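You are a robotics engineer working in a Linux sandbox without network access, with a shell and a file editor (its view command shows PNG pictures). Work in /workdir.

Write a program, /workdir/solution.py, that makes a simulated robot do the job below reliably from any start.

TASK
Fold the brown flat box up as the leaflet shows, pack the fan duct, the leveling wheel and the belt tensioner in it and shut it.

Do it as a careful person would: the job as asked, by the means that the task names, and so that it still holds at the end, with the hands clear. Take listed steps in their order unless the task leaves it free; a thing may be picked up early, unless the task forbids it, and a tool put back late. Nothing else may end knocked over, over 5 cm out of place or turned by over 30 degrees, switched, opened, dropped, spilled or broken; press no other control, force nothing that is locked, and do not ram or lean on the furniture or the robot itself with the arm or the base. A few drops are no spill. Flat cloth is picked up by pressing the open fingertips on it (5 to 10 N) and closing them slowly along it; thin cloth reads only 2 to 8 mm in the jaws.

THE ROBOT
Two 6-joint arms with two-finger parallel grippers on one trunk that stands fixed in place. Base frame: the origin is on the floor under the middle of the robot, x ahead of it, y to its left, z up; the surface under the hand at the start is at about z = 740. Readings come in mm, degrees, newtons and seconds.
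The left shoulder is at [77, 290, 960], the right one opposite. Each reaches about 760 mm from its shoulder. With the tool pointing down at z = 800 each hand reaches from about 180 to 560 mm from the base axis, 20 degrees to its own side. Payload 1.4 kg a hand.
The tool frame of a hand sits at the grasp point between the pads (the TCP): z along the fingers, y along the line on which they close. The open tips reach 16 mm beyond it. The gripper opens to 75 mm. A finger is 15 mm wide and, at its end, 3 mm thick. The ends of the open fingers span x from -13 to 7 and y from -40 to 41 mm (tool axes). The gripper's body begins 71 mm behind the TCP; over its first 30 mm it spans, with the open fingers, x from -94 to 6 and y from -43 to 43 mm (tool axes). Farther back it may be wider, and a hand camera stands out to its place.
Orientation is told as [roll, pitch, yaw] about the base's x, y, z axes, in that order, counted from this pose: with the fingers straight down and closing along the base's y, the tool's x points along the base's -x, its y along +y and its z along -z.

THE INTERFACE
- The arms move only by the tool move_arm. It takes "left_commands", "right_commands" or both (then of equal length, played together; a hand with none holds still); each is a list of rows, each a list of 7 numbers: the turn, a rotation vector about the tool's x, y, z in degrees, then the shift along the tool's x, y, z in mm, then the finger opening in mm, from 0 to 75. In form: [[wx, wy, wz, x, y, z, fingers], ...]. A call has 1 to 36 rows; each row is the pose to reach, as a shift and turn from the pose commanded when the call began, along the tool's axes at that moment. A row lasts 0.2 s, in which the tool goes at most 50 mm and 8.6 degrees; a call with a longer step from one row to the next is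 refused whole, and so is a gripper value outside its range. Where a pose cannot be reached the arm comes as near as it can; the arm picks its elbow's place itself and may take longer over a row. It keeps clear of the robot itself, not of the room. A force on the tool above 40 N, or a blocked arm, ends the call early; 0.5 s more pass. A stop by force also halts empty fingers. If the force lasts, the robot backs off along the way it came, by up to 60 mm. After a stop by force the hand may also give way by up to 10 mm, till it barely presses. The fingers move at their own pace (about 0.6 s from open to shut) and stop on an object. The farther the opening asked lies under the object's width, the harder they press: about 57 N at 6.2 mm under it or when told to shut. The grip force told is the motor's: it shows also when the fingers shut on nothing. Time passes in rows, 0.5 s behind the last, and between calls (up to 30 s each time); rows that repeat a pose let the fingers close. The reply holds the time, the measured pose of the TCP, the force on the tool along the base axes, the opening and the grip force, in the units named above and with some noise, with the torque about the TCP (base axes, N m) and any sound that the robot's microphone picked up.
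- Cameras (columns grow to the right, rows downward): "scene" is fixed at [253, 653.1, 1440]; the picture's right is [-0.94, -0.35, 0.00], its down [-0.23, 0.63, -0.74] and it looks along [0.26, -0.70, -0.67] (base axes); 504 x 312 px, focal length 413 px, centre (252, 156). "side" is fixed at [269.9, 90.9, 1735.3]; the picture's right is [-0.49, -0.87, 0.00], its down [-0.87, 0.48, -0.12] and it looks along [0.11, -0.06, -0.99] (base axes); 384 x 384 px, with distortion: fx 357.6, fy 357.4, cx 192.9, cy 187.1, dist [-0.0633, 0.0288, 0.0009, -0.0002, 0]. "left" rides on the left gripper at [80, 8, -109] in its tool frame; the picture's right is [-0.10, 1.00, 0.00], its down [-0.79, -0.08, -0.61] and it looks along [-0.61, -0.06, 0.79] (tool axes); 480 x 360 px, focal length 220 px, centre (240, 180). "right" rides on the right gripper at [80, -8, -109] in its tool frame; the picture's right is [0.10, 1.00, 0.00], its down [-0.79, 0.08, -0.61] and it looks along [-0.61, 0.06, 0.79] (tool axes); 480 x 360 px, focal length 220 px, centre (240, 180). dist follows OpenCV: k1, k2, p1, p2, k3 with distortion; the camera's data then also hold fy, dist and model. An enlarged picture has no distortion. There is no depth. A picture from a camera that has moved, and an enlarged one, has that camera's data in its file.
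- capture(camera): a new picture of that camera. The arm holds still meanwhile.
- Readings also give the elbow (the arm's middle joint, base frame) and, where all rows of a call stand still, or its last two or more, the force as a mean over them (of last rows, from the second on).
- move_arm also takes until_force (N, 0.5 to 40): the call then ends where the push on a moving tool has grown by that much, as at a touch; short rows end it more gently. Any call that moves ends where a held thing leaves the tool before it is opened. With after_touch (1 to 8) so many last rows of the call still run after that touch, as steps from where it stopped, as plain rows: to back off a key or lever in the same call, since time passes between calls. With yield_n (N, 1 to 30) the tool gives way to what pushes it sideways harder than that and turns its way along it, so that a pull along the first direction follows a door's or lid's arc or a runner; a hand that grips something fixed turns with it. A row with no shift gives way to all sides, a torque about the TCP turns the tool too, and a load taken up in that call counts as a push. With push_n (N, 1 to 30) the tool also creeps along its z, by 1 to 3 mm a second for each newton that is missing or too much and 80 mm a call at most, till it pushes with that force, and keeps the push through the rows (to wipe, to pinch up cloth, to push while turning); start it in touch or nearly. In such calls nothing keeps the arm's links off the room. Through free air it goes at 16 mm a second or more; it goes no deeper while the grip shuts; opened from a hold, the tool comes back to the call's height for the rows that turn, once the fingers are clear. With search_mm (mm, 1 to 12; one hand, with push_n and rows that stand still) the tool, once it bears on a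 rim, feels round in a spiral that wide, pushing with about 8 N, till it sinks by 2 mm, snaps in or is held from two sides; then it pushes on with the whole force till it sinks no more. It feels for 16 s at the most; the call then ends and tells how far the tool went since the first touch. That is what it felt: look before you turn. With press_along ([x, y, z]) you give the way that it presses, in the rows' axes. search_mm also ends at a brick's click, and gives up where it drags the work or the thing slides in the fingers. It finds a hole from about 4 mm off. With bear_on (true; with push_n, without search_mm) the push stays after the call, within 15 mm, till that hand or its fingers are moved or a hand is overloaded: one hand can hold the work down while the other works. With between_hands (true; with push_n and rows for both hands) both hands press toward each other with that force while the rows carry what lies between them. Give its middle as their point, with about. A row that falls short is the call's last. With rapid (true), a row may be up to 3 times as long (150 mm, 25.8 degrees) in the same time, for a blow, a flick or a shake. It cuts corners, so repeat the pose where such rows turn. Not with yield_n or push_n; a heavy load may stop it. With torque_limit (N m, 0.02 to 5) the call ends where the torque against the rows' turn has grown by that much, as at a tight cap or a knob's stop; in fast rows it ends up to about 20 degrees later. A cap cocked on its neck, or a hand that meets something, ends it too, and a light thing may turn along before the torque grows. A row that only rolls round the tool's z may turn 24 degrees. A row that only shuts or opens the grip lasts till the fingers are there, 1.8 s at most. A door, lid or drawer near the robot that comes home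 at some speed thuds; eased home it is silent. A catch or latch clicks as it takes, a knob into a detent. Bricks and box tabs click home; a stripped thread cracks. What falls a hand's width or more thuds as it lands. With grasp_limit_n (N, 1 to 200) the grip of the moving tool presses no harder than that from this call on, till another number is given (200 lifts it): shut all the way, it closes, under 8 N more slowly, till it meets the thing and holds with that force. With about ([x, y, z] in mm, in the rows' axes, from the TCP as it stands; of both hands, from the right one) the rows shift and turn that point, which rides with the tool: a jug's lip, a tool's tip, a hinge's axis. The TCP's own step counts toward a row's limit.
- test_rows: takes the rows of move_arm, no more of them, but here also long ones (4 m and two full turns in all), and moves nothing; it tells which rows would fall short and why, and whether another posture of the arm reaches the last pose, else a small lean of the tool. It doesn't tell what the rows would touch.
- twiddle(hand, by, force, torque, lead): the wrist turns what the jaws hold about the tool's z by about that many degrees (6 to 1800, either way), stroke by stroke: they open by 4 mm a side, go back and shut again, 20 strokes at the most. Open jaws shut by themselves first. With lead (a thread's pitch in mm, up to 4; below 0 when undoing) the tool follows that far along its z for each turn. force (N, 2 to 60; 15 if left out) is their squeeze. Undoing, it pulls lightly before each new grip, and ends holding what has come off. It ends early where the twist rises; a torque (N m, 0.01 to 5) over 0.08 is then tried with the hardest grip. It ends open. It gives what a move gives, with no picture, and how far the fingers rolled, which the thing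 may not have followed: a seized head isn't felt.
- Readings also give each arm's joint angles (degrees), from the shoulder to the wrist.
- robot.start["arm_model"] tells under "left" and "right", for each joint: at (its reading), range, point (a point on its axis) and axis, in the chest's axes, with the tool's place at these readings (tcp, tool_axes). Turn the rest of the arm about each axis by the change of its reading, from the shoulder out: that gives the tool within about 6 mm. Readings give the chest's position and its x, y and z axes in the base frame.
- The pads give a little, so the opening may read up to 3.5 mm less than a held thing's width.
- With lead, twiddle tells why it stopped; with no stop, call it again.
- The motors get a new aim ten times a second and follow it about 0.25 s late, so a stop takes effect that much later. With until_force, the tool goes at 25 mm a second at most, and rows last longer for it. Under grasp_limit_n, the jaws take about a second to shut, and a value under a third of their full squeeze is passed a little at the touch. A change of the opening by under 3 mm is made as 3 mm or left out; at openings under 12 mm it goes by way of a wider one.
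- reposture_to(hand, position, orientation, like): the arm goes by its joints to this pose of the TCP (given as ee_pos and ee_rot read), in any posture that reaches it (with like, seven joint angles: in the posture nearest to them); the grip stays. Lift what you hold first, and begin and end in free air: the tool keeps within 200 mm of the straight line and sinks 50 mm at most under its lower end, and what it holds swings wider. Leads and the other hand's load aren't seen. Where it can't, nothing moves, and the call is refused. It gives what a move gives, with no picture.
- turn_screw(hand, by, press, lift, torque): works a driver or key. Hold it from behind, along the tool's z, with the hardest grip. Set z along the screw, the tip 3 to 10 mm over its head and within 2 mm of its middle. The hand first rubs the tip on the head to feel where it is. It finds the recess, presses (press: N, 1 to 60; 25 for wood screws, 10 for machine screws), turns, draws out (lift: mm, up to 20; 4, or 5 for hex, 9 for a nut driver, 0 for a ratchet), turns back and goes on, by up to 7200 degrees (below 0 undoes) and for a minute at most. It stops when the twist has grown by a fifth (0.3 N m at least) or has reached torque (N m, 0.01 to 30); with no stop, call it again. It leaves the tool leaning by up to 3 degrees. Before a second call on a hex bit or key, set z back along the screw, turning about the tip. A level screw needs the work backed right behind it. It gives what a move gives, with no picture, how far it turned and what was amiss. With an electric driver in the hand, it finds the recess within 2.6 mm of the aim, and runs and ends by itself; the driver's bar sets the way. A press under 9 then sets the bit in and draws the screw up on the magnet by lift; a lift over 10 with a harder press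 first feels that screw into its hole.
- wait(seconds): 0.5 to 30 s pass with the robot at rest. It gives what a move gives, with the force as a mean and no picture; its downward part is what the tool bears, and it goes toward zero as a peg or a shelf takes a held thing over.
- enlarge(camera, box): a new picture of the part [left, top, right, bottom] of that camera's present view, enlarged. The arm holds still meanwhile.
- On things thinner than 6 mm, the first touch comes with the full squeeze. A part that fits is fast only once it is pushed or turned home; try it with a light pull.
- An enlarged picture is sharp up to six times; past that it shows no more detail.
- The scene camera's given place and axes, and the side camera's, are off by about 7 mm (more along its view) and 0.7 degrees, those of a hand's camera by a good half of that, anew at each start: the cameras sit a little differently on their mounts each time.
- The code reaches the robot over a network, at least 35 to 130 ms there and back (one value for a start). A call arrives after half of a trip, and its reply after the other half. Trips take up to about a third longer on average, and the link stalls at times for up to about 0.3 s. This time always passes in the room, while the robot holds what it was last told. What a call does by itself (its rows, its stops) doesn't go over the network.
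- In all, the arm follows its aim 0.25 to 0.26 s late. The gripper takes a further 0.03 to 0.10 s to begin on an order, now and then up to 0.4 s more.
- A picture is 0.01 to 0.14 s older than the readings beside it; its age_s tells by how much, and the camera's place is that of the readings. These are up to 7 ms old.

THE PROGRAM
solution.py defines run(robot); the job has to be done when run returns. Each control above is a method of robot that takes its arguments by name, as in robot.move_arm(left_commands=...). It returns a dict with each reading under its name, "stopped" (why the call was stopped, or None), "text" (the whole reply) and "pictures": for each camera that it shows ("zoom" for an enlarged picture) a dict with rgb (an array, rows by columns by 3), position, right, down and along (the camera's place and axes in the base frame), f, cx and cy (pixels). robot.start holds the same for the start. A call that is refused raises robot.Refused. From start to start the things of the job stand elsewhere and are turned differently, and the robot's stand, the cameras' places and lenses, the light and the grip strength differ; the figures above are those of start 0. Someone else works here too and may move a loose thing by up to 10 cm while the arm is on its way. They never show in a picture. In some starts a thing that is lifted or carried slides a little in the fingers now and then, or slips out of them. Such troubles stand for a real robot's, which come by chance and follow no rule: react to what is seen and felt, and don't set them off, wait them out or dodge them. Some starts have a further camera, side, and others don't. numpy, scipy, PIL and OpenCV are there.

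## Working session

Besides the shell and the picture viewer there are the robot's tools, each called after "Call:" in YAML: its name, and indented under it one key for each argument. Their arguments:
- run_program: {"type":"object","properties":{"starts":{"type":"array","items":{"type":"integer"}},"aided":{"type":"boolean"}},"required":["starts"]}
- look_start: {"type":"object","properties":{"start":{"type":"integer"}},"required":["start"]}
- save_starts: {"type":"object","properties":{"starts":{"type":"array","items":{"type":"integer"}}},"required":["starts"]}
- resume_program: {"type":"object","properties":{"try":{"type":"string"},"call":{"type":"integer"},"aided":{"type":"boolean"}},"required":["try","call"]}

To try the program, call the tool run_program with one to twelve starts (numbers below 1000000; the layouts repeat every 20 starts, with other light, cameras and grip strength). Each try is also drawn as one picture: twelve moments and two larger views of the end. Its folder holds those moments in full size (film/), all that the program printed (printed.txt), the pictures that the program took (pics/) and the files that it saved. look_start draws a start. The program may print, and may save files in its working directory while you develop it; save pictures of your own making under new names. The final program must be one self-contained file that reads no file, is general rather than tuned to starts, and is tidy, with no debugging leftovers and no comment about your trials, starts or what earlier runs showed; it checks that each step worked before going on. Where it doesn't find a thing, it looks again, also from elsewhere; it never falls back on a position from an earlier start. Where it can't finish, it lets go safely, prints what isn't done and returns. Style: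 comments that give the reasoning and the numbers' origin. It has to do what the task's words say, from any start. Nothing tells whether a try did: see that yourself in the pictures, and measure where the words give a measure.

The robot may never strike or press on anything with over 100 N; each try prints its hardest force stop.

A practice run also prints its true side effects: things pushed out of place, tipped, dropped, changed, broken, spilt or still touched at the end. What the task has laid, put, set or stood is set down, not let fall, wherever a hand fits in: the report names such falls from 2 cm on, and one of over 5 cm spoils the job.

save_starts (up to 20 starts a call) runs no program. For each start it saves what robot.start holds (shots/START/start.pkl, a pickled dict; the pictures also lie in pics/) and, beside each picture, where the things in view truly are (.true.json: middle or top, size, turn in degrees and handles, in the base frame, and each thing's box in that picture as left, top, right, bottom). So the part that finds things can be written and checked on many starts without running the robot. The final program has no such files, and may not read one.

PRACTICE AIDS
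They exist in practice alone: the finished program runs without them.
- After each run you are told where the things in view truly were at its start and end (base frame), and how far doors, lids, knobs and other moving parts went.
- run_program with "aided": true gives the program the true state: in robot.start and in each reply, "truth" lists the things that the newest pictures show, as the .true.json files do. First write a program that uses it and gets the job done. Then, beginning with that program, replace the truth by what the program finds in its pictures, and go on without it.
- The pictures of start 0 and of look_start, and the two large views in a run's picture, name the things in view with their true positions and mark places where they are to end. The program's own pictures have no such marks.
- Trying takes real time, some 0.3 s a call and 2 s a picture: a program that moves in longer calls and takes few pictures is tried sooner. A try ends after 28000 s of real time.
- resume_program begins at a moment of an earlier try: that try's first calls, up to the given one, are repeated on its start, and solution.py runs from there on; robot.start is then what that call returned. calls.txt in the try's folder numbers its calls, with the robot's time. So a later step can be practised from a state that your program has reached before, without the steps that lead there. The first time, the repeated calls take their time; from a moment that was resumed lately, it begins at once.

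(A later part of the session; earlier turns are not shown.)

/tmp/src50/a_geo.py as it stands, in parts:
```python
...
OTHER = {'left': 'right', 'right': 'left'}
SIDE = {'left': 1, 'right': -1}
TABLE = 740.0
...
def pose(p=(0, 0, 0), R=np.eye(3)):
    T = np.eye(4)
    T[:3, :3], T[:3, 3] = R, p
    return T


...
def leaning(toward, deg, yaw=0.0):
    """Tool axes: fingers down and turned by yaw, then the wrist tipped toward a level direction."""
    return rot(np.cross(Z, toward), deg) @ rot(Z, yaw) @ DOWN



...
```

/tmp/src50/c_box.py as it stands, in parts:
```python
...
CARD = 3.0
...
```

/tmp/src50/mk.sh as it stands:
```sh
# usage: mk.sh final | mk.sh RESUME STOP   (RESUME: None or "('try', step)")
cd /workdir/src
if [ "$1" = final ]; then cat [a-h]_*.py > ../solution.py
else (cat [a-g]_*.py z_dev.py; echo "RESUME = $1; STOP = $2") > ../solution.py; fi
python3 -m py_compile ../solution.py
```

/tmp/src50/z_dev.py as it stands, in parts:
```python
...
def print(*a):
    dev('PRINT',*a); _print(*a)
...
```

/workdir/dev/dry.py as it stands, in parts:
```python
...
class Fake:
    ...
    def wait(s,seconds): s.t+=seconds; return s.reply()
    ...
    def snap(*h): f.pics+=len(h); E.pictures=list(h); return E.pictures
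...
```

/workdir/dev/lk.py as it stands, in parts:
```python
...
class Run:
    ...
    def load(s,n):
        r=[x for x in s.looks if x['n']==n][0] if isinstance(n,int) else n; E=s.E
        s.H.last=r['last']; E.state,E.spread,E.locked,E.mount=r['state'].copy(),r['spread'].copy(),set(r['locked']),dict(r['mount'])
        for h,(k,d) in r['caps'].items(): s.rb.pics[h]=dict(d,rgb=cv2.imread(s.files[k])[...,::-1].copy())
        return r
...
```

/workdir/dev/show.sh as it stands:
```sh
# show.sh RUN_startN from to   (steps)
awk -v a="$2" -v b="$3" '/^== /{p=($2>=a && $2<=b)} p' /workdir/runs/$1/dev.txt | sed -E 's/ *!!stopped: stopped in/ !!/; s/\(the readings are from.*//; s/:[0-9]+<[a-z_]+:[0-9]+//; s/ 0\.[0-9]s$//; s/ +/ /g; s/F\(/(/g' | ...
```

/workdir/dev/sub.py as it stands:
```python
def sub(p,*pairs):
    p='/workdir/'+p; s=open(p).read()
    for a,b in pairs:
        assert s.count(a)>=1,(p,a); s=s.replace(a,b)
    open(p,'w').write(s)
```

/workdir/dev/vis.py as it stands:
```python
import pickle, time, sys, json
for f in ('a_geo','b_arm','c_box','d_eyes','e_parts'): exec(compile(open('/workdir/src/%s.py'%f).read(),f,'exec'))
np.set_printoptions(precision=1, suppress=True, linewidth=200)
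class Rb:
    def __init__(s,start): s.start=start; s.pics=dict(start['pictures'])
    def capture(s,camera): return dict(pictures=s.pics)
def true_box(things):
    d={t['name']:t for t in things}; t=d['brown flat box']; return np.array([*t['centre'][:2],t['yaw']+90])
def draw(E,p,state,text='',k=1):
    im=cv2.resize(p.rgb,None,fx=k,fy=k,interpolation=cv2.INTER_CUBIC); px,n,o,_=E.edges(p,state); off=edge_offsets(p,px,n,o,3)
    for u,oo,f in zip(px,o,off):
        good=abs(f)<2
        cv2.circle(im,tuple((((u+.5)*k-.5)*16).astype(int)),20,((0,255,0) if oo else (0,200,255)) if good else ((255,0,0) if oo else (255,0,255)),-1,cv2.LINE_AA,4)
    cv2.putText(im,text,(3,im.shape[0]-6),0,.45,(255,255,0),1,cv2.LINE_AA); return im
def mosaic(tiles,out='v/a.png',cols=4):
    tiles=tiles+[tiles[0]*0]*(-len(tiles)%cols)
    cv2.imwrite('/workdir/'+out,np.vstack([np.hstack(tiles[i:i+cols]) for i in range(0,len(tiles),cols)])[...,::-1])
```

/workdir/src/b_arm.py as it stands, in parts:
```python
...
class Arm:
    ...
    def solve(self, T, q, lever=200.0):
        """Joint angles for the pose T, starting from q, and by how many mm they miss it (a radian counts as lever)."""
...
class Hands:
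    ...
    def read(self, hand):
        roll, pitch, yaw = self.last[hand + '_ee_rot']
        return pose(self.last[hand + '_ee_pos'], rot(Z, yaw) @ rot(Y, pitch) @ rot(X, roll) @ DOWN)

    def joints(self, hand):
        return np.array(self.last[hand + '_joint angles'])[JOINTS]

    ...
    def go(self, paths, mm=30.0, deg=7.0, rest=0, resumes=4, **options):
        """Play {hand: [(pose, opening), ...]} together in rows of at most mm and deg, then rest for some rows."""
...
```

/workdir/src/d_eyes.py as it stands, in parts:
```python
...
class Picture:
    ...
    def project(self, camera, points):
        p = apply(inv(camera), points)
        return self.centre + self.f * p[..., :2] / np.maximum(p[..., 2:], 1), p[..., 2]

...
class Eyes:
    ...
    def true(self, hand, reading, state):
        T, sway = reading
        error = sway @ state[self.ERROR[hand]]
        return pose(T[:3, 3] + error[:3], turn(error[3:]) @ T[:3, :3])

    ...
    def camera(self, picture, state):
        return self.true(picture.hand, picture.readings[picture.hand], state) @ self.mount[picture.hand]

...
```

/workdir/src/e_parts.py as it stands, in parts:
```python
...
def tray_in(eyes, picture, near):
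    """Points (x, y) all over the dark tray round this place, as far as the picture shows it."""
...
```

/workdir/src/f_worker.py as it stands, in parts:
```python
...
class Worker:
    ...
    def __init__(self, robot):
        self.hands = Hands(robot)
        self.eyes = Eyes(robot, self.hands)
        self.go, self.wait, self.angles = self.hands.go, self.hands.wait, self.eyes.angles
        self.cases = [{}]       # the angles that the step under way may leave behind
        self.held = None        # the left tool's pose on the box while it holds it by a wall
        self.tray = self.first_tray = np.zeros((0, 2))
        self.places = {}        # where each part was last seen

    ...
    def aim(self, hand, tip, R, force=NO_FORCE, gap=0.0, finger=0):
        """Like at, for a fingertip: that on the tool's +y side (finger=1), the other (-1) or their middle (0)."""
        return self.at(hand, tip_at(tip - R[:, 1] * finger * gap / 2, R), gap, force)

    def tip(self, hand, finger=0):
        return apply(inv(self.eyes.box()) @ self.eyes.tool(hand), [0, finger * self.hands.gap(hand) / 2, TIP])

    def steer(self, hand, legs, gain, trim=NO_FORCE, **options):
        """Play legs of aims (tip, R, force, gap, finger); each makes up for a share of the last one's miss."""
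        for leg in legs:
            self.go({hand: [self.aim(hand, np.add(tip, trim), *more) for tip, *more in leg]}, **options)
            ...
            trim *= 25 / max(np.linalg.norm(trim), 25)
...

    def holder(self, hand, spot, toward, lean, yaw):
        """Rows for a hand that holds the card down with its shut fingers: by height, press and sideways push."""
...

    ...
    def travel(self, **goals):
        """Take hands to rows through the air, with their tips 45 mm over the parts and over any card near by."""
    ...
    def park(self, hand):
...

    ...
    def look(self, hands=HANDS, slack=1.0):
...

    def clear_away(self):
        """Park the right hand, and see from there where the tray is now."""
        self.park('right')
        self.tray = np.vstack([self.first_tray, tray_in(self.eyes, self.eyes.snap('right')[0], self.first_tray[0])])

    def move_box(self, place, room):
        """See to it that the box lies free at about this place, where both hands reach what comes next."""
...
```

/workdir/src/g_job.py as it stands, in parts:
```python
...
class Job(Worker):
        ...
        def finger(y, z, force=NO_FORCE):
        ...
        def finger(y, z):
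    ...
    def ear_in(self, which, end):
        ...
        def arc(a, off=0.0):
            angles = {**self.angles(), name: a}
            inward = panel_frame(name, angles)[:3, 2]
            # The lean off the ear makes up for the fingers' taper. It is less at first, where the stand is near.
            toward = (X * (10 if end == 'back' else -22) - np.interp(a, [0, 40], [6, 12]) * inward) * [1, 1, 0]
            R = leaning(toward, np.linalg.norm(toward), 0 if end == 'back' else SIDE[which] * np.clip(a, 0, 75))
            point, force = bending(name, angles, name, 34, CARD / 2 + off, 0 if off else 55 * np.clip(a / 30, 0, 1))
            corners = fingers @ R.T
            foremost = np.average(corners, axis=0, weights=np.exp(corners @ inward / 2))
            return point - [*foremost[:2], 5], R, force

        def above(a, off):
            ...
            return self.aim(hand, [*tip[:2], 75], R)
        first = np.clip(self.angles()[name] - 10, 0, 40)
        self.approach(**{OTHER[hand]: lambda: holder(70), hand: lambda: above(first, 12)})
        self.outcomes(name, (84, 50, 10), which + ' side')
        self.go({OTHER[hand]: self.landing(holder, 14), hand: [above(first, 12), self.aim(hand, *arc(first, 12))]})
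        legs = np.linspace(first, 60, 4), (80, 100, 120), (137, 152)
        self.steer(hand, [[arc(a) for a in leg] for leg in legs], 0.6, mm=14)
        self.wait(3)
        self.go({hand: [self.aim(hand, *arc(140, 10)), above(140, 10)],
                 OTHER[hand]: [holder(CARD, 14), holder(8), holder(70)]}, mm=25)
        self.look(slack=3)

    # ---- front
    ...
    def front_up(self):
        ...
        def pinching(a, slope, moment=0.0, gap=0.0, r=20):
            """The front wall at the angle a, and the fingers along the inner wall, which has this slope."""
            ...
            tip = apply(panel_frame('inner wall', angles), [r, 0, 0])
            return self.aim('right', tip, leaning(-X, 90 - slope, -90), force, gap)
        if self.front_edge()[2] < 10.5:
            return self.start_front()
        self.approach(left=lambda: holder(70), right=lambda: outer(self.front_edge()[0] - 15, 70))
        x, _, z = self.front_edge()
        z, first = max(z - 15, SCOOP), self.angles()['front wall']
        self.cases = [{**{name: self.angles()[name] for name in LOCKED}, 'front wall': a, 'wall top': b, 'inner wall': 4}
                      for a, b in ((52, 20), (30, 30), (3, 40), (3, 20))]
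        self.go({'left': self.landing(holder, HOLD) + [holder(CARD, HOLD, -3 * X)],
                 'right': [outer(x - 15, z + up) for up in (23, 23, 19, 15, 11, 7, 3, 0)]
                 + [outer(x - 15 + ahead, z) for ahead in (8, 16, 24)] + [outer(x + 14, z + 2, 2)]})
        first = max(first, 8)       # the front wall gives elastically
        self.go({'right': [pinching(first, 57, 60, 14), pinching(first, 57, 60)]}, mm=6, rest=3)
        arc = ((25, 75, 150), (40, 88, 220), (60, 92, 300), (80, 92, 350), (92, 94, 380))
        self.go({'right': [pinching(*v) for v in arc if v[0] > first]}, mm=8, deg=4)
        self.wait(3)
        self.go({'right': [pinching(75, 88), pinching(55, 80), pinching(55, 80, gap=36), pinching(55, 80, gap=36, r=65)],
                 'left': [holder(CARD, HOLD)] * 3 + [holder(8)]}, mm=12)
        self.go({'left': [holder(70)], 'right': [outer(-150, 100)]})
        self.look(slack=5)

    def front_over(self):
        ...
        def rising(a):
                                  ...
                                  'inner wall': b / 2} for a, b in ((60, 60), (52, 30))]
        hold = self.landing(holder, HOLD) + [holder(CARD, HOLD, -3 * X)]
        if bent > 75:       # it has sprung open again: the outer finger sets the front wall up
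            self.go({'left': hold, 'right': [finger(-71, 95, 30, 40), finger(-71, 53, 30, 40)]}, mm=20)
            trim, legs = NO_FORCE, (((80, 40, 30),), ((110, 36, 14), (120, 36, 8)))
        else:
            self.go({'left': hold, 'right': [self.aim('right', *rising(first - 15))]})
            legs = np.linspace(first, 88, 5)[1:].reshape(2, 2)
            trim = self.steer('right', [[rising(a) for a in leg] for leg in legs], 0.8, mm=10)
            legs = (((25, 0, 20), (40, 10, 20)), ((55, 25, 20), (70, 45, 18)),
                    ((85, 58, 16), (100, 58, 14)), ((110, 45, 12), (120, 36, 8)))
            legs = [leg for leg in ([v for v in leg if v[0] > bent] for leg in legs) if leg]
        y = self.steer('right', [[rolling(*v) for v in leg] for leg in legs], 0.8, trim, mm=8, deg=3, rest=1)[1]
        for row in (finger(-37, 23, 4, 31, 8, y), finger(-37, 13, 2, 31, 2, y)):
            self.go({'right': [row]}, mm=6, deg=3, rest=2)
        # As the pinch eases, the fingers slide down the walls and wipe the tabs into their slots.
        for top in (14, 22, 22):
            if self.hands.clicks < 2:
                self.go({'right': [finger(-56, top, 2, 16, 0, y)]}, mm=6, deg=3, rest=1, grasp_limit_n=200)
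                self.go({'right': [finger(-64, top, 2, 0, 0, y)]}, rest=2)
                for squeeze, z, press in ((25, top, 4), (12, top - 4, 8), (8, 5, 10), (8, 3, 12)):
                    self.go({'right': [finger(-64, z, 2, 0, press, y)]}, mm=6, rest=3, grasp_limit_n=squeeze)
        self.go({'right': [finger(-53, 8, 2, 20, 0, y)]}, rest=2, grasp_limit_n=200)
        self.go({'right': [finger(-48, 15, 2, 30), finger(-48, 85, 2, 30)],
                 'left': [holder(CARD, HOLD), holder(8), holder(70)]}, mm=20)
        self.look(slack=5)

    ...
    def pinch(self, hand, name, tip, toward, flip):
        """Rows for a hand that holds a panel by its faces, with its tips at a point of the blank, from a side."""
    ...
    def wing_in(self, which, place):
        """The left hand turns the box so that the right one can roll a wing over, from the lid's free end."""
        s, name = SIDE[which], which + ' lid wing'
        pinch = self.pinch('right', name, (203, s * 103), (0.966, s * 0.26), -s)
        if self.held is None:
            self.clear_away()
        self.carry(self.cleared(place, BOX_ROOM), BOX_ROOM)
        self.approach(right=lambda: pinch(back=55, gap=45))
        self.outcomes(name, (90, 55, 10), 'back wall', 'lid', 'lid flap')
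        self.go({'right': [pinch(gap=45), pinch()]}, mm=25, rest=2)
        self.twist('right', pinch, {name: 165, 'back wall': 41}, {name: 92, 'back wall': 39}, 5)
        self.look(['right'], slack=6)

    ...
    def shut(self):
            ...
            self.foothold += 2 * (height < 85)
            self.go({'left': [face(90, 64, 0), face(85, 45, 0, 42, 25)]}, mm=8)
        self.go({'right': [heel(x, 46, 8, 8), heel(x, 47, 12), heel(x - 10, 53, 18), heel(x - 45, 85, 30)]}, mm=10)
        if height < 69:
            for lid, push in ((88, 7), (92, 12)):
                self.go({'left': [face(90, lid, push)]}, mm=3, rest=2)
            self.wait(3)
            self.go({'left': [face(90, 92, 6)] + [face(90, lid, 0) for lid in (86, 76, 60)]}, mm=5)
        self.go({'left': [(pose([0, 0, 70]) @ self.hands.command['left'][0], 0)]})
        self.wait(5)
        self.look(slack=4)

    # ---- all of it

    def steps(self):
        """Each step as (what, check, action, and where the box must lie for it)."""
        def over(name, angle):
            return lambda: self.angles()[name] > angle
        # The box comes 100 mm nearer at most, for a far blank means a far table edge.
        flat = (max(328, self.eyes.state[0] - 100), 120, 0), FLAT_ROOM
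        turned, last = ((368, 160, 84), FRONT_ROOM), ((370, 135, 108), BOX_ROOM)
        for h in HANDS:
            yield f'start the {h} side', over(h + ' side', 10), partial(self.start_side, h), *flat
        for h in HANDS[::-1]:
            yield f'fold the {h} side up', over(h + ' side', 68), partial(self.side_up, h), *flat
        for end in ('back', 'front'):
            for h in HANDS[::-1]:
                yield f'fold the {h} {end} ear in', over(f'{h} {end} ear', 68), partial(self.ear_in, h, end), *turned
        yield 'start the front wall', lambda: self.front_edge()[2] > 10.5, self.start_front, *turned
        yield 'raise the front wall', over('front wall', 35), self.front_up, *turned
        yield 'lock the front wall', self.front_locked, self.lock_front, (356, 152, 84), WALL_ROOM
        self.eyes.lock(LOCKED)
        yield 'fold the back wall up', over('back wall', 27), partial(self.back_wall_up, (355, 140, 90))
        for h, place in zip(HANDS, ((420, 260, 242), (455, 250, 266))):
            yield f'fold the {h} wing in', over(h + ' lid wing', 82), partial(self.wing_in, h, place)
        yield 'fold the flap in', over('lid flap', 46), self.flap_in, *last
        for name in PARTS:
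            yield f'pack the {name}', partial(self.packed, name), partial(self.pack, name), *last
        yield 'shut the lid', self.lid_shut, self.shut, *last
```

```bash
cd /workdir; sh dev/show.sh 055_start11 12 14 200; sh dev/show.sh 055_start11 18 18 200; sh dev/show.sh 055_start13 12 13 200
```

```text
== 12 fold the left wing in (call 325)
327 582 travel L(-21 -81 76) g39 (-4 -7 -0) 
328 LOOK l [sc 120 n 122 sh 0.90 su 1] at(356 160 90) err(-5 -2 1)
329 585 take L(-20 -82 21) g2 (-1 -0 1) 
330 592 slide L(155 -1 19) g2 (1 -3 -0) | box(418 257 -119 0)
331 595 travel R(216 118 120) g45 (0 -0 2) 
332 LOOK r [sc 276 n 266 sh 0.94 su 2] at(416 251 242) err(6 1 1)
333 596 travel R(213 115 119) g45 (-1 3 -2) 
334 LOOK r [sc 263 n 268 sh 0.92 su 4] at(414 249 241) err(9 1 0)
335 599 wing_in:1391 R(172 103 91) g2 (0 -1 0) 
336 606 twist R(167 55 99) g2 (-1 1 0) | box(419 258 -118 0) LF -12 LW 163
337 611 twist L(-32 -81 19) g2 (-1 1 1) R(168 54 98) g2 (0 2 0) | box(419 258 -118 1)
338 615 twist R(190 74 156) g28 (-4 1 -0) | box(418 258 -119 0) LF -1 LW 94
339 LOOK r [sc 302 n 356 sh 0.81 su 2] at(416 250 241) err(8 3 0) BW 38/36 LID 0/-0 LF 1/-1 LW 88/94
== 13 fold the right wing in (call 339)
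340 618 slide L(-4 -51 20) g2 (0 -1 0) | box(451 251 -94 0)
341 622 travel R(214 -116 122) g44 (2 -0 3) 
342 LOOK r [sc 72 n 98 sh 0.84 su 5] at(453 249 265) err(1 3 -1)
343 625 wing_in:1391 R(175 -103 85) g2 (1 0 1) 
344 632 twist R(166 -53 97) g2 (1 -1 1) | box(451 249 -96 0) RW 159 LF -16 BW 42
345 637 twist L(-21 -82 20) g2 (-1 -2 1) R(166 -53 97) g2 (1 -2 0) 
346 641 twist R(189 -75 156) g28 (-2 2 1) | box(452 250 -95 0) LF -5 RW 93 BW 39
347 LOOK r [sc 255 n 247 sh 0.93 su 2] at(454 248 266) err(2 2 1) BW 38/39 LID 2/-0 LF -5/-5 RW 84/93
== 14 fold the flap in (call 347)
348 645 travel R(423 -94 196) g75 (-2 4 1) 
350 652 slide L(-37 -2 20) g2 (0 4 0) | box(368 283 108 0)
351 654 release L(-20 -81 83) g30 (-0 0 -1) 
352 LOOK l [sc 148 n 136 sh 1.00 su 0] at(368 281 108) err(-2 0 -0) RW 84/93
353 658 travel L(256 -2 145) g45 (-0 0 2) 
354 LOOK l [sc 315 n 303 sh 0.93 su 2] at(367 281 108) err(-2 1 -0) RW 84/93
355 662 travel R(-13 12 74) g0 (-8 11 0) 
356 LOOK r [sc 153 n 152 sh 0.86 su 2] at(368 281 108) err(-2 1 -0)
357 666 flap_in:1402 R(-6 7 13) g0 (1 -1 0) !! row 15 (right hand): the arm was blocked (hand on something outside); the commanded pose is now the measured one | box(368 282 108 0)
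PRINT fold the flap in: stopped in row 15 (right hand): the arm was blocked (hand on something outside); the commanded pose is now the measured one
358 668 let_go:900 L(293 5 181) g65 (-6 4 -1) 
359 670 let_go:900 R(-41 27 50) g20 (3 -6 -1) | box(368 260 107 0) BW 36
360 673 travel R(-417 175 205) g75 (1 -3 -1) 
361 676 travel L(12 37 228) g74 (2 4 -2) 
363 LOOK lr [sc 310 n 320 sh 0.94 su 12] at(370 260 107) err(-0 -2 -0) WT 84/90 IW 94/89 BW 32/36 LID 2/-1 LF 4/-5
365 680 travel L(-20 -81 76) g40 (5 6 0) 
366 LOOK l [sc 141 n 131 sh 0.96 su 1] at(369 259 107) err(-1 -0 -0) WT 84/90 IW 94/89
367 682 take L(-20 -82 21) g2 (-0 -1 1) | box(367 260 106 0)
368 684 slide L(-105 -57 22) g2 (1 2 -1) | box(368 170 107 0)
369 687 release L(-19 -81 81) g30 (-1 -2 -2) 
370 LOOK l [sc 130 n 128 sh 0.88 su 0] at(370 167 107) err(-3 -1 0) WT 84/90 IW 94/89
371 691 travel L(261 1 138) g45 (0 -1 0) 
372 LOOK l [sc 212 n 300 sh 0.71 su 2] [sc 245 n 311 sh 0.74 su 1] at(369 166 106) err(-4 0 -1) LF 3/-5
373 695 travel R(-21 12 70) g0 (-4 8 -0) 
374 LOOK r [sc 207 n 202 sh 0.91 su 4] at(370 168 107) err(-3 -1 -0) WT 84/90 IW 94/89 LF 3/-5
375 699 flap_in:1402 R(-25 13 2) g0 (-1 3 17) 
376 701 flap_in:1403 L(217 1 105) g2 (1 -1 0) | LF 3
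377 706 twist L(221 2 63) g2 (3 1 2) | box(368 170 108 0) LF 116
378 710 twist L(221 2 63) g2 (2 -0 2) R(-24 13 2) g0 (1 0 17) 
379 713 twist L(201 1 165) g28 (0 -1 -1) | box(368 170 107 0) LF 65 BW 32
380 715 flap_in:1406 R(-20 13 67) g0 (1 -2 -2) 
382 LOOK lr [sc 456 n 425 sh 0.95 su 2] at(369 170 107) err(-0 -1 0) WT 84/90 IW 94/89 BW 31/32 LID 1/-0 LF 62/65
== 18 shut the lid (call 421)
422 790 travel R(-63 3 85) g54 (-0 -2 0) 
423 LOOK r [sc 99 n 88 sh 0.96 su 1] at(368 170 108) err(-0 -0 1) WT 84/90 IW 94/89
424 793 shut:1512 R(-70 6 41) g54 (-1 1 16) 
425 LOOK r [sc 75 n 85 sh 0.96 su 2] at(368 169 108) err(-1 0 1) WT 84/90 IW 94/89
426 797 shut:1512 R(-63 4 47) g54 (-2 5 17) | box(368 171 107 0)
427 LOOK r [sc 81 n 89 sh 0.98 su 1] at(367 169 108) err(-2 2 1) WT 84/90 IW 94/89
428 801 shut:1512 R(-57 3 51) g54 (0 0 17) | box(365 175 108 0) duct(324 185 752 108 0) wheel(393 210 752 41 0) tensioner(369 152 752 108 0)
429 LOOK r [sc 81 n 87 sh 0.97 su 1] at(366 170 108) err(-6 0 -0) WT 84/90 IW 94/89
430 803 travel L(233 -50 129) g0 (-0 -5 0) 
431 LOOK l [sc 127 n 119 sh 0.93 su 2] at(366 173 107) err(-2 -0 -1) WT 84/90 IW 94/89
432 810 shut:1528 L(-16 -50 94) g0 (2 -4 3) | box(365 175 107 0) LID 63 RBE 90
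433 814 shut:1530 R(-60 3 48) g54 (-3 3 17) | LF 104 IW 88 LID 60
434 817 shut:1532 L(-18 -50 94) g0 (11 1 17) | box(365 175 107 1) WT 95 IW 84 duct(325 185 754 108 1)
435 819 shut:1537 R(-62 3 48) g54 (1 -3 17) | box(366 174 107 0) LF 99 LID 82 duct(325 184 752 108 0) wheel(394 208 752 40 0)
436 822 shut:1532 L(-21 -52 69) g0 (5 -4 13) | box(366 173 107 0)
437 823 shut:1539 L(-22 -52 70) g0 (3 -3 9) | tensioner(370 150 752 107 0)
438 827 shut:1543 R(-98 4 86) g54 (-1 7 0) | box(366 174 107 0) LID 89 LF 89 BW 87
439 830 shut:1546 L(-29 -51 48) g0 (2 -0 7) | LID 96 LF 84
440 832 shut:1546 L(-28 -51 45) g0 (1 -0 12) 
441 836 shut:1547 L(-28 -51 45) g0 (2 -0 12) R(-98 3 86) g54 (1 -2 -0) 
442 841 shut:1548 L(-21 -48 94) g0 (0 -1 -2) 
443 842 shut:1549 L(-19 -48 165) g0 (-1 -0 1) 
444 848 shut:1550 R(-98 3 86) g54 (0 -1 -0) 
446 LOOK lr [sc 277 n 273 sh 0.95 su 5] at(367 172 107) err(-2 -0 -0) WT 84/95 IW 94/84 BW 87/87 LID 85/96 LF 72/84
PRINT shut the lid: not yet
447 852 travel L(255 4 223) g75 (-1 -6 2) 
448 852 travel R(-65 1 91) g54 (-1 3 1) 
449 LOOK r [sc 158 n 169 sh 0.94 su 1] at(366 173 107) err(-1 0 -0) WT 84/95 IW 94/84 LID 86/96 LF 72/84
450 856 shut:1512 R(-70 6 42) g54 (0 1 16) 
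451 LOOK r [sc 126 n 137 sh 0.93 su 2] at(366 172 107) err(-2 1 -0) WT 84/95 IW 94/84 LID 87/96 LF 72/84
452 860 shut:1512 R(-63 4 48) g54 (-0 -1 16) | box(365 175 107 0) duct(325 186 753 107 0) wheel(393 210 752 40 0) tensioner(369 152 752 107 0)
453 LOOK r [sc 128 n 137 sh 0.94 su 1] at(365 172 107) err(-3 1 -0) WT 84/95 IW 94/84 LID 87/96 LF 72/84
454 864 shut:1512 R(-56 4 50) g54 (-1 -3 17) 
455 LOOK r [sc 127 n 132 sh 0.96 su 1] at(365 172 107) err(-3 1 -0) WT 84/95 IW 94/84 LID 87/96 LF 72/84
456 867 travel L(-25 -49 106) g0 (1 4 0) 
457 LOOK l [sc 103 n 115 sh 0.90 su 1] at(365 171 106) err(-4 1 -1) WT 84/95 IW 94/84 LID 88/96 LF 71/84
458 869 shut:1528 L(-23 -49 86) g0 (1 9 1) 
459 872 shut:1530 R(-55 3 48) g54 (1 -1 17) 
460 876 shut:1532 L(-26 -51 46) g0 (0 -0 2) 
461 877 shut:1539 L(-28 -51 47) g0 (1 5 0) 
462 881 shut:1543 R(-99 3 86) g54 (-1 5 1) | box(365 175 106 0)
463 883 shut:1546 L(-28 -51 45) g0 (1 -1 5) 
464 886 shut:1546 L(-27 -51 42) g0 (1 -2 12) 
465 890 shut:1547 L(-27 -51 42) g0 (1 -2 12) R(-98 3 86) g54 (0 -1 -0) 
466 895 shut:1548 L(-20 -48 95) g0 (-1 -2 -1) 
467 896 shut:1549 L(-20 -48 166) g0 (-1 0 -2) 
468 902 shut:1550 R(-99 3 87) g54 (1 -1 -0) 
470 LOOK lr [sc 329 n 326 sh 0.95 su 5] at(366 172 107) err(-4 0 1) WT 84/95 IW 94/84 BW 83/87 LID 89/96 LF 67/84
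PRINT The box is folded, packed and shut.
471 906 travel L(255 3 223) g75 (1 -4 1) 
472 909 travel R(-317 131 208) g73 (-0 -5 2) 
473 911 
END {'FW': 89, 'WT': 95, 'IW': 84, 'LFE': 90, 'LS': 90, 'RFE': 90, 'RS': 90, 'BW': 87, 'LBE': 89, 'RBE': 89, 'LID': 96, 'LW': 94, 'RW': 93, 'LF': 84}
== 12 fold the left wing in (call 187)
189 343 travel L(-22 -80 72) g39 (1 2 1) 
190 LOOK l [sc 107 n 104 sh 0.98 su 1] at(360 145 88) err(-1 -0 -1)
191 345 take L(-21 -82 18) g2 (-1 1 1) | box(361 147 88 0)
192 353 slide L(172 5 20) g2 (-0 -1 1) | box(421 257 -119 2) RS 91
193 356 travel R(219 117 120) g45 (-0 -0 3) 
194 LOOK r [sc 180 n 203 sh 0.83 su 3] at(420 256 240) err(2 -0 -1)
195 357 travel R(222 117 111) g45 (-3 2 -2) 
196 LOOK r [sc 220 n 242 sh 0.88 su 5] at(417 252 241) err(7 -1 -0)
197 360 wing_in:1391 R(179 102 84) g0 (2 -1 1) 
198 367 twist R(165 54 99) g0 (0 -0 0) 
199 373 twist L(-29 -83 20) g2 (-2 1 1) R(165 54 99) g0 (-1 1 -0) 
200 377 twist R(191 78 156) g28 (-3 0 -0) 
201 LOOK r [sc 404 n 381 sh 0.94 su 6] at(424 257 241) err(-1 3 0) BW 31/38 LID 7/-0 LF -0/-0 LW 2/1
PRINT fold the left wing in: not yet
202 379 slide L(-22 -86 20) g2 (-1 1 2) 
203 382 travel R(217 118 117) g44 (2 -2 2) 
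204 LOOK r [sc 241 n 248 sh 0.91 su 3] at(421 262 241) err(-4 -2 -0) BW 30/38 LID 7/-0
205 385 wing_in:1391 R(177 106 84) g2 (-1 0 0) 
206 392 twist R(156 55 112) g2 (0 0 4) | box(422 260 -117 2) LW 160 LF -17 LID 5 RBE 87 BW 43
207 397 twist L(-19 -82 20) g2 (-2 -0 3) R(156 55 111) g2 (1 1 3) | box(422 261 -117 2)
208 402 twist R(174 75 166) g28 (-8 2 1) | box(422 260 -118 2) LF -5 LW 94 LID 0 BW 40
209 LOOK r [sc 230 n 247 sh 0.91 su 4] at(422 260 241) err(-0 0 -1) BW 36/40 LID 3/0 LF -6/-5 LW 91/94
== 13 fold the right wing in (call 209)
210 404 slide L(8 -50 19) g2 (-1 -1 2) | box(454 247 -95 2)
211 409 travel R(213 -117 123) g46 (0 1 -0) 
212 LOOK r [sc 95 n 106 sh 0.90 su 2] at(456 250 265) err(-3 1 -0)
213 412 wing_in:1391 R(175 -103 86) g2 (0 0 1) 
214 419 twist R(162 -54 98) g2 (2 -4 0) | box(456 246 -95 1) RW 156 LF -16 BW 45
215 425 twist L(-18 -80 19) g2 (-2 1 2) R(162 -53 99) g2 (2 -3 1) | box(457 245 -96 1)
216 429 twist R(184 -75 158) g28 (-2 2 -2) | box(458 247 -95 1) RBE 85 LF -6 RW 92 BW 40
217 LOOK r [sc 223 n 220 sh 0.94 su 2] at(457 244 265) err(3 -0 -0) BW 39/40 LID 2/0 LF -7/-6 RW 92/92
```

```bash
cd /workdir; ls runs/055_start11/pics | sed -n 1,200p | tr '\n' ' ' | cut -c1-1500; cat dev/lk.py; cat dev/pt.py | head -40; python3 -c "
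import json,glob
f=sorted(glob.glob('shots/11/pics/*right*.true.json'))[0]
for t in json.load(open(f)): 
    if 'crease' not in str(t.get('name')) and 'brown flat box,' not in t['name']: print({k:t[k] for k in t if k in('name','centre','size','yaw')})
" | head -30
```

```text
000_left.json 000_left.png 000_right.json 000_right.png 000_scene.json 000_scene.png 000_side.json 000_side.png 001_left.json 001_left.png 002_right.json 002_right.png 004_right.json 004_right.png 008_left.json 008_left.png 009_right.json 009_right.png 010_right.json 010_right.png 013_left.json 013_left.png 014_right.json 014_right.png 020_left.json 020_left.png 021_right.json 021_right.png 023_left.json 023_left.png 024_right.json 024_right.png 034_left.json 034_left.png 035_right.json 035_right.png 037_right.json 037_right.png 038_left.json 038_left.png 048_left.json 048_left.png 049_right.json 049_right.png 051_left.json 051_left.png 052_right.json 052_right.png 064_left.json 064_left.png 065_right.json 065_right.png 068_right.json 068_right.png 069_left.json 069_left.png 080_left.json 080_left.png 081_right.json 081_right.png 084_right.json 084_right.png 086_left.json 086_left.png 091_left.json 091_left.png 093_right.json 093_right.png 094_left.json 094_left.png 103_left.json 103_left.png 104_right.json 104_right.png 106_right.json 106_right.png 107_left.json 107_left.png 116_left.json 116_left.png 117_right.json 117_right.png 119_left.json 119_left.png 120_right.json 120_right.png 129_left.json 129_left.png 130_right.json 130_right.png 132_left.json 132_left.png 133_right.json 133_right.png 142_left.json 142_left.png 143_right.json 143_right.png 145_left.json 145_left.png 146_right.json 146_right.png 155_left.json 155_left.png 156_right.json 156_right.png 159_left.json 1
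"""offline replay of logged looks"""
import pickle, sys, json, glob, time
for f in ('a_geo','b_arm','c_box','d_eyes','e_parts'): exec(compile(open('/workdir/src/%s.py'%f).read(),f,'exec'))
exec(open('/workdir/dev/vis.py').read().split('class Rb')[1].join(['class Rb','']))
np.set_printoptions(precision=1, suppress=True, linewidth=200)
SHORT={'left side':'LS','right side':'RS','front wall':'FW','wall top':'WT','inner wall':'IW','back wall':'BW','lid':'LID','lid flap':'LF','left front ear':'LFE','right front ear':'RFE','left back ear':'LBE','right back ear':'RBE','left lid wing':'LW','right lid wing':'RW'}
def i3(v): return '(%s)'%' '.join('%.0f'%x for x in v)
class Run:
    def __init__(s,name,base=None):
        s.dir='/workdir/runs/'+name; s.L=pickle.load(open(s.dir+'/log.pkl','rb')); s.looks=s.L['looks']
        s.files=dict(zip([x['n'] for x in s.L['log'] if x['call']=='capture'],sorted([f for f in glob.glob(s.dir+'/pics/*.png') if '/000_' not in f],key=lambda f:int(f.split('/')[-1].split('_')[0]))))
        s.start=pickle.load(open('/workdir/runs/%s/start.pkl'%(base or name),'rb')); s.rb=Rb(s.start); s.H=Hands(s.rb); s.E=Eyes(s.rb,s.H)
    def load(s,n):
        r=[x for x in s.looks if x['n']==n][0] if isinstance(n,int) else n; E=s.E
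        s.H.last=r['last']; E.state,E.spread,E.locked,E.mount=r['state'].copy(),r['spread'].copy(),set(r['locked']),dict(r['mount'])
        for h,(k,d) in r['caps'].items(): s.rb.pics[h]=dict(d,rgb=cv2.imread(s.files[k])[...,::-1].copy())
        return r
def ang(state,names): return ' '.join('%s %.0f'%(SHORT[k],state[Eyes.ANGLE[k]]) for k in names)
def counts(E,state):
    c=np.zeros(4,int)
    for p in E.pictures:
        px,n,o,_=E.edges(p,state); h=np.abs(edge_offsets(p,px,n,o,3))<2; c+=[(h&o).sum(),(~h&o).sum(),(h&~o).sum(),(~h&~o).sum()]
    return c
import re
def part_cases(name):
    R=Run(name); log={x['n']:x for x in R.L['log']}; mount=R.looks[-1]['mount']; caps=sorted(R.files)
    for line in open(R.dir+'/dev.txt'):
        m=re.match(r' *(\d+) +PART (\w) (\w+ \w+) (.*)',line)
        if not m: continue
        n=int(m[1]); h='left' if m[2]=='l' else 'right'; k=max(c for c in caps if c<=n and log[c]['kw']['camera']==h)
        d=json.load(open(R.files[k][:-3]+'json')); d['rgb']=cv2.imread(R.files[k])[...,::-1].copy()
        lk=[x for x in R.looks if x['n']==n]; R.H.last=log[k]['last']; R.E.state=(lk[0]['after'] if lk else log[n]['state']).copy(); R.E.mount=mount; R.rb.pics[h]=d
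        t=re.search(r'true\((.*?)\)',m[4])
        yield R,n,m[3],R.E.snap(h)[0],(np.array(t[1].split(),float) if t else None)
exec(open('/workdir/dev/lk.py').read())
tiles=[]; want=list(map(int,sys.argv[2:]))
for R,n,name,p,t in part_cases(sys.argv[1]):
    if n in want:
        want.remove(n); r=part_in(R.E,p,name); im=p.rgb.copy(); cam=R.E.camera(p,R.E.state)
        mask=part_mask(p,name) if 'part_mask' in globals() else PARTS[name].colour(p.level[...,0]-p.light,p.level[...,2]-p.light)&(p.light>-2.2)
        cv2.drawContours(im,cv2.findContours(np.uint8(mask),cv2.RETR_LIST,cv2.CHAIN_APPROX_NONE)[0],-1,(255,255,255),1)
        if r: cv2.polylines(im,[cv2.convexHull(np.int32(p.project(cam,apply(r[0],PARTS[name].shape))[0]))],True,(0,255,0),1)
        cv2.putText(im,'%d %s'%(n,name),(3,350),0,.5,(255,255,0),1); tiles.append(im)
mosaic(tiles,cols=4 if len(tiles)>4 else 2)Traceback (most recent call last):
  File "<string>", line 5, in <module>
    if 'crease' not in str(t.get('name')) and 'brown flat box,' not in t['name']: print({k:t[k] for k in t if k in('name','centre','size','yaw')})
                           ^^^^^
AttributeError: 'str' object has no attribute 'get'
```

```bash
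cd /workdir; cat dev/vis.py; cat > dev/tr.py <<'E'
"""tray masks for captures made by clear_away: tr.py RUN [RUN...]"""
exec(open('/workdir/dev/lk.py').read())
tiles=[]
for name in sys.argv[1:]:
    name,_,sel=name.partition(':')
    R=Run(name); log={x['n']:x for x in R.L['log']}; mount=R.looks[-1]['mount']
    ck=pickle.load(open(R.dir+'/ck_0.pkl','rb')); first=ck['j']['first_tray']
    for k in sorted(R.files):
        if 'clear_away' not in log[k]['who']: continue
        if sel and str(k) not in sel.split(','): continue
        d=json.load(open(R.files[k][:-3]+'json')); d['rgb']=cv2.imread(R.files[k])[...,::-1].copy()
        R.H.last=log[k]['last']; R.E.state=log[k]['state'].copy(); R.E.mount=mount; R.rb.pics['right']=d
        p=R.E.snap('right')[0]; pts=tray_in(R.E,p,first[0]); im=p.rgb.copy(); cam=R.E.camera(p,R.E.state)
        print(name,k,len(pts),pts.min(0) if len(pts) else '',pts.max(0) if len(pts) else '','first',first.min(0),first.max(0))
        for q in p.project(cam,np.c_[pts,np.full(len(pts),TABLE+5)])[0]: cv2.circle(im,tuple(int(v) for v in q),0,(0,255,0),-1)
        cv2.putText(im,'%s %d'%(name,k),(3,350),0,.5,(255,255,0),1); tiles.append(im)
mosaic(tiles[:12],cols=3)
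E
python3 dev/tr.py 055_start11; python3 -c "
import json,glob
f=sorted(glob.glob('shots/11/pics/*right*.true.json'))[0]
j=json.load(open(f)); print(j.keys())
for t in j[[k for k in j if isinstance(j[k],list)][0]]:
    if 'now' not in t: print({k:t[k] for k in t if k in('name','centre','size','yaw')})
"
```

```text
import pickle, time, sys, json
for f in ('a_geo','b_arm','c_box','d_eyes','e_parts'): exec(compile(open('/workdir/src/%s.py'%f).read(),f,'exec'))
np.set_printoptions(precision=1, suppress=True, linewidth=200)
class Rb:
    def __init__(s,start): s.start=start; s.pics=dict(start['pictures'])
    def capture(s,camera): return dict(pictures=s.pics)
def true_box(things):
    d={t['name']:t for t in things}; t=d['brown flat box']; return np.array([*t['centre'][:2],t['yaw']+90])
def draw(E,p,state,text='',k=1):
    im=cv2.resize(p.rgb,None,fx=k,fy=k,interpolation=cv2.INTER_CUBIC); px,n,o,_=E.edges(p,state); off=edge_offsets(p,px,n,o,3)
    for u,oo,f in zip(px,o,off):
        good=abs(f)<2
        cv2.circle(im,tuple((((u+.5)*k-.5)*16).astype(int)),20,((0,255,0) if oo else (0,200,255)) if good else ((255,0,0) if oo else (255,0,255)),-1,cv2.LINE_AA,4)
    cv2.putText(im,text,(3,im.shape[0]-6),0,.45,(255,255,0),1,cv2.LINE_AA); return im
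def mosaic(tiles,out='v/a.png',cols=4):
    tiles=tiles+[tiles[0]*0]*(-len(tiles)%cols)
    cv2.imwrite('/workdir/'+out,np.vstack([np.hstack(tiles[i:i+cols]) for i in range(0,len(tiles),cols)])[...,::-1])
055_start11 9 459 [313.5 -81.4] [542.3  69.7] first [313.5 -80.4] [580.6  70.3]
055_start11 68 451 [309.6 -88. ] [530.1  55.6] first [313.5 -80.4] [580.6  70.3]
055_start11 143 450 [310.7 -89.1] [534.7  56.6] first [313.5 -80.4] [580.6  70.3]
055_start11 316 442 [313.9 -87.2] [532.7  57.6] first [313.5 -80.4] [580.6  70.3]
055_start11 326 437 [314.2 -87.3] [533.2  57.6] first [313.5 -80.4] [580.6  70.3]
055_start11 349 700 [309.  -85.8] [532.7 170.5] first [313.5 -80.4] [580.6  70.3]
055_start11 364 458 [314.9 -81.6] [556.4  68. ] first [313.5 -80.4] [580.6  70.3]
dict_keys(['time_s', 'things'])
{'name': 'brown flat box', 'centre': [392.0, 201.0, 741.0], 'size': [163.0, 133.0, 3.0], 'yaw': -86.0}
{'name': 'fan duct', 'centre': [371.0, -8.0, 753.0], 'size': [48.0, 44.0, 19.0], 'yaw': -80.0}
{'name': 'brown flat box inside', 'size': [136.0, 96.0], 'yaw': -86.0}
{'name': 'leveling wheel', 'centre': [450.0, -3.0, 753.0], 'size': [46.0, 46.0, 18.0], 'yaw': -86.0}
{'name': 'belt tensioner', 'centre': [530.0, 3.0, 753.0], 'size': [56.0, 28.0, 18.0], 'yaw': -94.0}
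{'name': 'spares tray', 'centre': [450.0, -3.0, 744.0], 'size': [130.0, 260.0, 9.0], 'yaw': -86.0}
```

View /workdir/v/a.png

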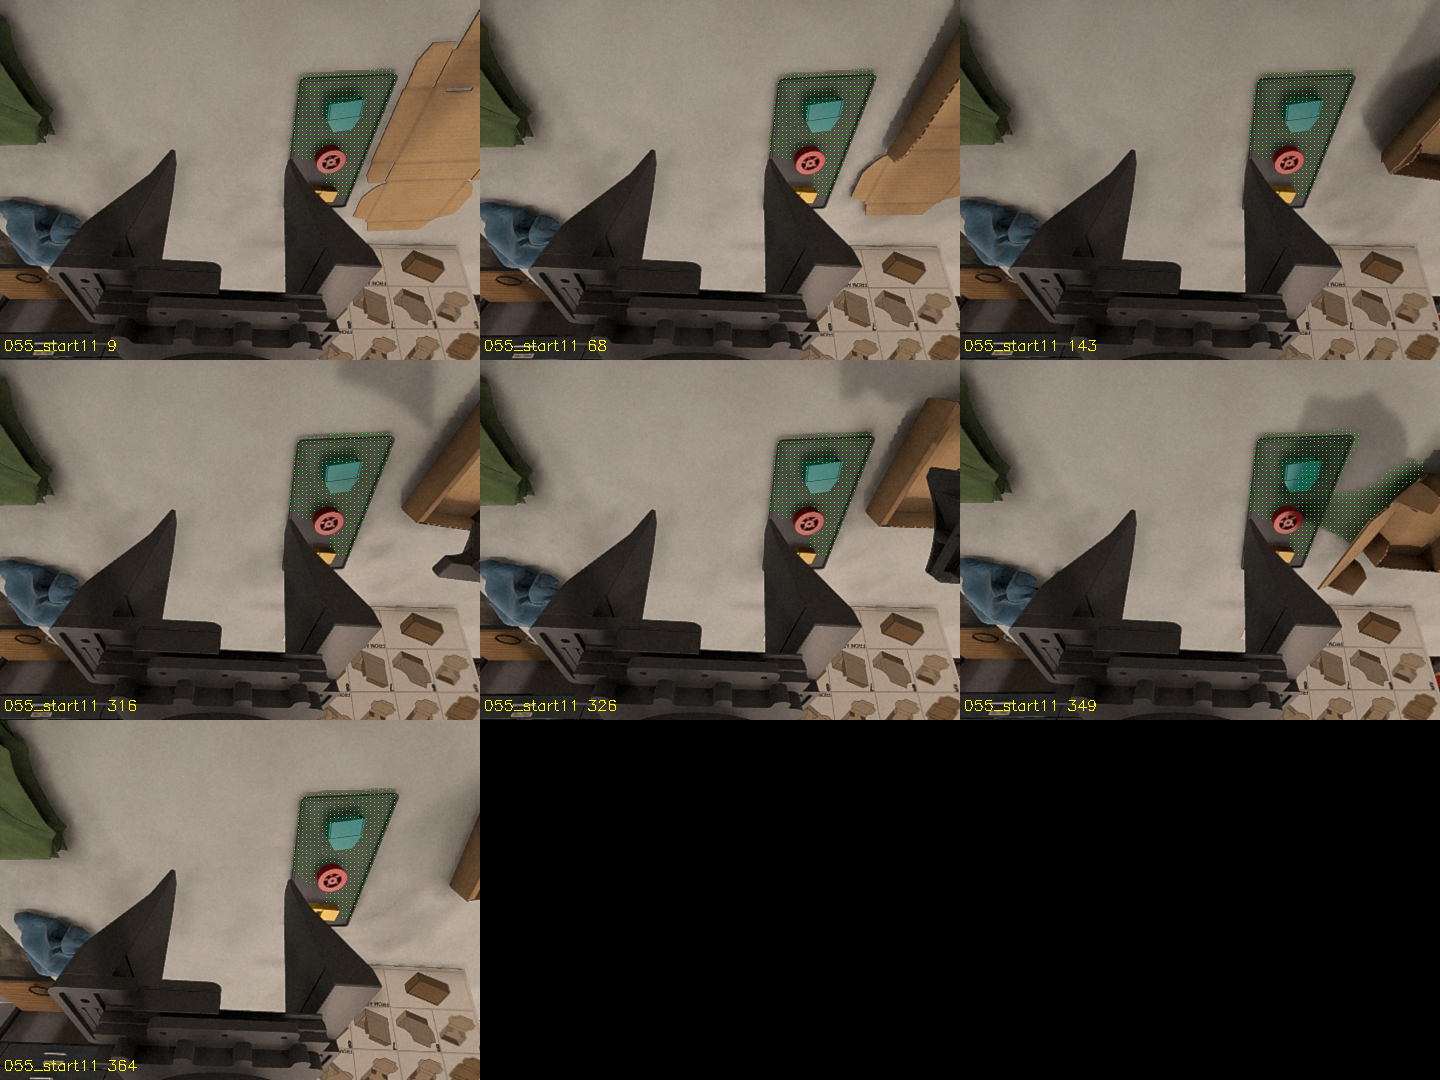

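```bash
cd /workdir; cat dev/sub.py; cat > /tmp/e1.py <<'E'
exec(open('dev/sub.py').read())
sub('src/f_worker.py',
('''        """Park the right hand, and see from there where the tray is now."""
        self.park('right')
        self.tray = np.vstack([self.first_tray, tray_in(self.eyes, self.eyes.snap('right')[0], self.first_tray[0])])
''','''        """Park the right hand, and see from there where the tray is now."""
        self.park('right')
        if self.eyes.state[2] < 150:        # turned farther, the raised lid casts a shadow that passes for tray
            self.tray = np.vstack([self.first_tray, tray_in(self.eyes, self.eyes.snap('right')[0], self.first_tray[0])])
'''))
sub('src/g_job.py',
('''            # The lean off the ear makes up for the fingers' taper. It is less at first, where the stand is near.
            toward = (X * (10 if end == 'back' else -22) - np.interp(a, [0, 40], [6, 12]) * inward) * [1, 1, 0]
''','''            # The fingers lean off the ear and bear on it low down, lest they tip the soft side over with it.
            # At the left front ear they lean less at first, for the stand is near.
            lean = np.interp(a, [0, 40], [6 if name == 'left front ear' else 14, 14])
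            toward = (X * (10 if end == 'back' else -22) - lean * inward) * [1, 1, 0]
'''),
("return point - [*foremost[:2], 5], R, force","return point - [*foremost[:2], 10], R, force"),
('''        self.go({hand: [self.aim(hand, *arc(140, 10)), above(140, 10)],
                 OTHER[hand]: [holder(CARD, 14), holder(8), holder(70)]}, mm=25)
        self.look(slack=3)
''','''        away = [self.aim(hand, *arc(140, 10)), above(140, 10)]
        if end == 'back':       # from there the hand's own fingers would hide the ear
            away.append(self.aim(hand, [135, SIDE[which] * 45, 90], leaning(X, 10)))
        self.go({hand: away, OTHER[hand]: [holder(CARD, 14), holder(8), holder(70)]}, mm=25)
        self.look(slack=3)
'''),
('''        arc = ((25, 75, 150), (40, 88, 220), (60, 92, 300), (80, 92, 350), (92, 94, 380))
        self.go({'right': [pinching(*v) for v in arc if v[0] > first]}, mm=8, deg=4)
        self.wait(3)
        self.go({'right': [pinching(75, 88), pinching(55, 80), pinching(55, 80, gap=36), pinching(55, 80, gap=36, r=65)],
''','''        # The inner wall stays 8 degrees ahead of the front wall, so the double crease keeps its bend for later.
        arm, steepest = self.hands.arm['right'], 93
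        while steepest > 75 and arm.solve(pinching(steepest - 8, steepest)[0], self.hands.joints('right'))[1] > 2:
            steepest -= 3
        arc = ((20, 78, 130), (40, 90, 220), (60, 93, 300), (steepest - 8, 93, 380))
        self.go({'right': [pinching(a, min(slope, steepest), moment) for a, slope, moment in arc if a > first]},
                mm=8, deg=4)
        self.wait(4)
        rest = 0.6 * (steepest - 8)
        self.go({'right': [pinching(rest + 15, steepest - 3), pinching(rest, rest + 28),
                           pinching(rest, rest + 28, gap=36), pinching(rest, rest + 28, gap=36, r=65)],
'''),
("for a, b in ((52, 20), (30, 30), (3, 40), (3, 20))]","for a, b in ((46, 24), (25, 30), (3, 40), (3, 20))]"),
('''            trim = self.steer('right', [[rising(a) for a in leg] for leg in legs], 0.8, mm=10)
            legs = (((25, 0, 20), (40, 10, 20)), ((55, 25, 20), (70, 45, 18)),
                    ((85, 58, 16), (100, 58, 14)), ((110, 45, 12), (120, 36, 8)))
''','''            trim = self.steer('right', [[rising(a) for a in leg] for leg in legs], 0.8, mm=10)
            trim = np.clip(trim, -6, 6)     # any more is the finger's sliding on the card, not the arm's error
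            legs = (((25, 0, 20), (40, 14, 20)), ((55, 33, 20), (70, 52, 18)),
                    ((85, 60, 16), (100, 58, 14)), ((110, 45, 12), (120, 36, 8)))
'''),
('''        for top in (14, 22, 22):
            if self.hands.clicks < 2:
                self.go({'right': [finger(-56, top, 2, 16, 0, y)]}, mm=6, deg=3, rest=1, grasp_limit_n=200)
                self.go({'right': [finger(-64, top, 2, 0, 0, y)]}, rest=2)
                for squeeze, z, press in ((25, top, 4), (12, top - 4, 8), (8, 5, 10), (8, 3, 12)):
                    self.go({'right': [finger(-64, z, 2, 0, press, y)]}, mm=6, rest=3, grasp_limit_n=squeeze)
        self.go({'right': [finger(-53, 8, 2, 20, 0, y)]}, rest=2, grasp_limit_n=200)
        self.go({'right': [finger(-48, 15, 2, 30), finger(-48, 85, 2, 30)],
''','''        rolled = self.tip('right')[2] < 35      # else the inner wall lies on the ears
        for top in (14, 22, 22):
            if not rolled or self.hands.clicks >= 2:
                break
            self.go({'right': [finger(-56, top, 2, 16, 0, y)]}, mm=6, deg=3, rest=1, grasp_limit_n=200)
            self.go({'right': [finger(-64, top, 2, 0, 0, y)]}, rest=2)
            rolled = self.hands.gap('right') > 6        # both walls and the ears between them read 8 to 12
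            for squeeze, z, press in ((25, top, 4), (12, top - 4, 8), (8, 5, 10), (8, 3, 12))[:4 * rolled]:
                self.go({'right': [finger(-64, z, 2, 0, press, y)]}, mm=6, rest=3, grasp_limit_n=squeeze)
        z, gap = (8, 20) if rolled else (self.tip('right')[2] + 5, 60)
        self.go({'right': [finger(-53, z, 2, gap, 0, y)]}, rest=2, grasp_limit_n=200)
        self.go({'right': [finger(-48, z + 7, 2, gap + 10), finger(-48, 85 if rolled else 105, 2, gap + 10)],
'''),
("pinch = self.pinch('right', name, (203, s * 103)","pinch = self.pinch('right', name, (198, s * 102)"),
("over('front wall', 35)","over('front wall', 32)"),
('''        self.go({'left': [(pose([0, 0, 70]) @ self.hands.command['left'][0], 0)]})
        self.wait(5)
        self.look(slack=4)
''','''        self.go({'left': [(pose([0, 0, 70]) @ self.hands.command['left'][0], 0)]})
        # Only a view from the side tells how far down the lid has stayed.
        self.park('right')
        self.travel(left=self.aim('left', [0, 110, 140], leaning(Y, 0, -90), gap=75))
        self.wait(3)
        self.look(slack=4)
'''))
E
python3 /tmp/e1.py; sh src/mk.sh None None; python3 dev/dry.py 0 11 12 2 2>&1 | tail -60 | cut -c1-200
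```

```text
def sub(p,*pairs):
    p='/workdir/'+p; s=open(p).read()
    for a,b in pairs:
        assert s.count(a)>=1,(p,a); s=s.replace(a,b)
    open(p,'w').write(s)
## 0 t 456 calls 159 pics 90 (370, 135, 108) [15, 24, 15]
  fold the right back ear in: [slide:171] l slab 22;
  fold the right front ear in: [above:107] r clamp 1/4;
  fold the left front ear in: [ear_in:113] r slab 12;
  pack the fan duct: [pack:395] r slab 23; [pack:396] r slab 23;
  shut the lid: [shut:469] apart 33;
## 11 t 476 calls 164 pics 93 (370, 171, 108) [22, 31, 23]
  start the left side: [finger:36] r clamp 2/14;
  fold the right back ear in: [slide:171] l slab 22;
  fold the right front ear in: [above:107] r clamp 2/15; [ear_in:111] r clamp 1/13; [ear_in:113] r clamp 1/11;
  fold the left front ear in: [ear_in:113] r slab 12;
  raise the front wall: [pinching:163] r clamp 2/18;
  lock the front wall: [finger:196] r clamp 1/5;
  shut the lid: [shut:462] apart 32; [shut:469] apart 32;
## 12 t 457 calls 159 pics 90 (370, 135, 108) [15, 24, 15]
  fold the right back ear in: [slide:171] l slab 22;
  fold the right front ear in: [above:107] r clamp 1/4;
  fold the left front ear in: [ear_in:113] r slab 12;
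  shut the lid: [shut:469] apart 33;
## 2 t 471 calls 164 pics 93 (370, 135, 108) [15, 24, 33]
  start the left side: [finger:36] r clamp 1/5;
  fold the right back ear in: [slide:171] l slab 22;
  fold the right front ear in: [above:107] r clamp 1/6;
  fold the left front ear in: [ear_in:113] r slab 12;
  raise the front wall: [pinching:163] r clamp 1/5;
  shut the lid: [shut:469] apart 33;
```

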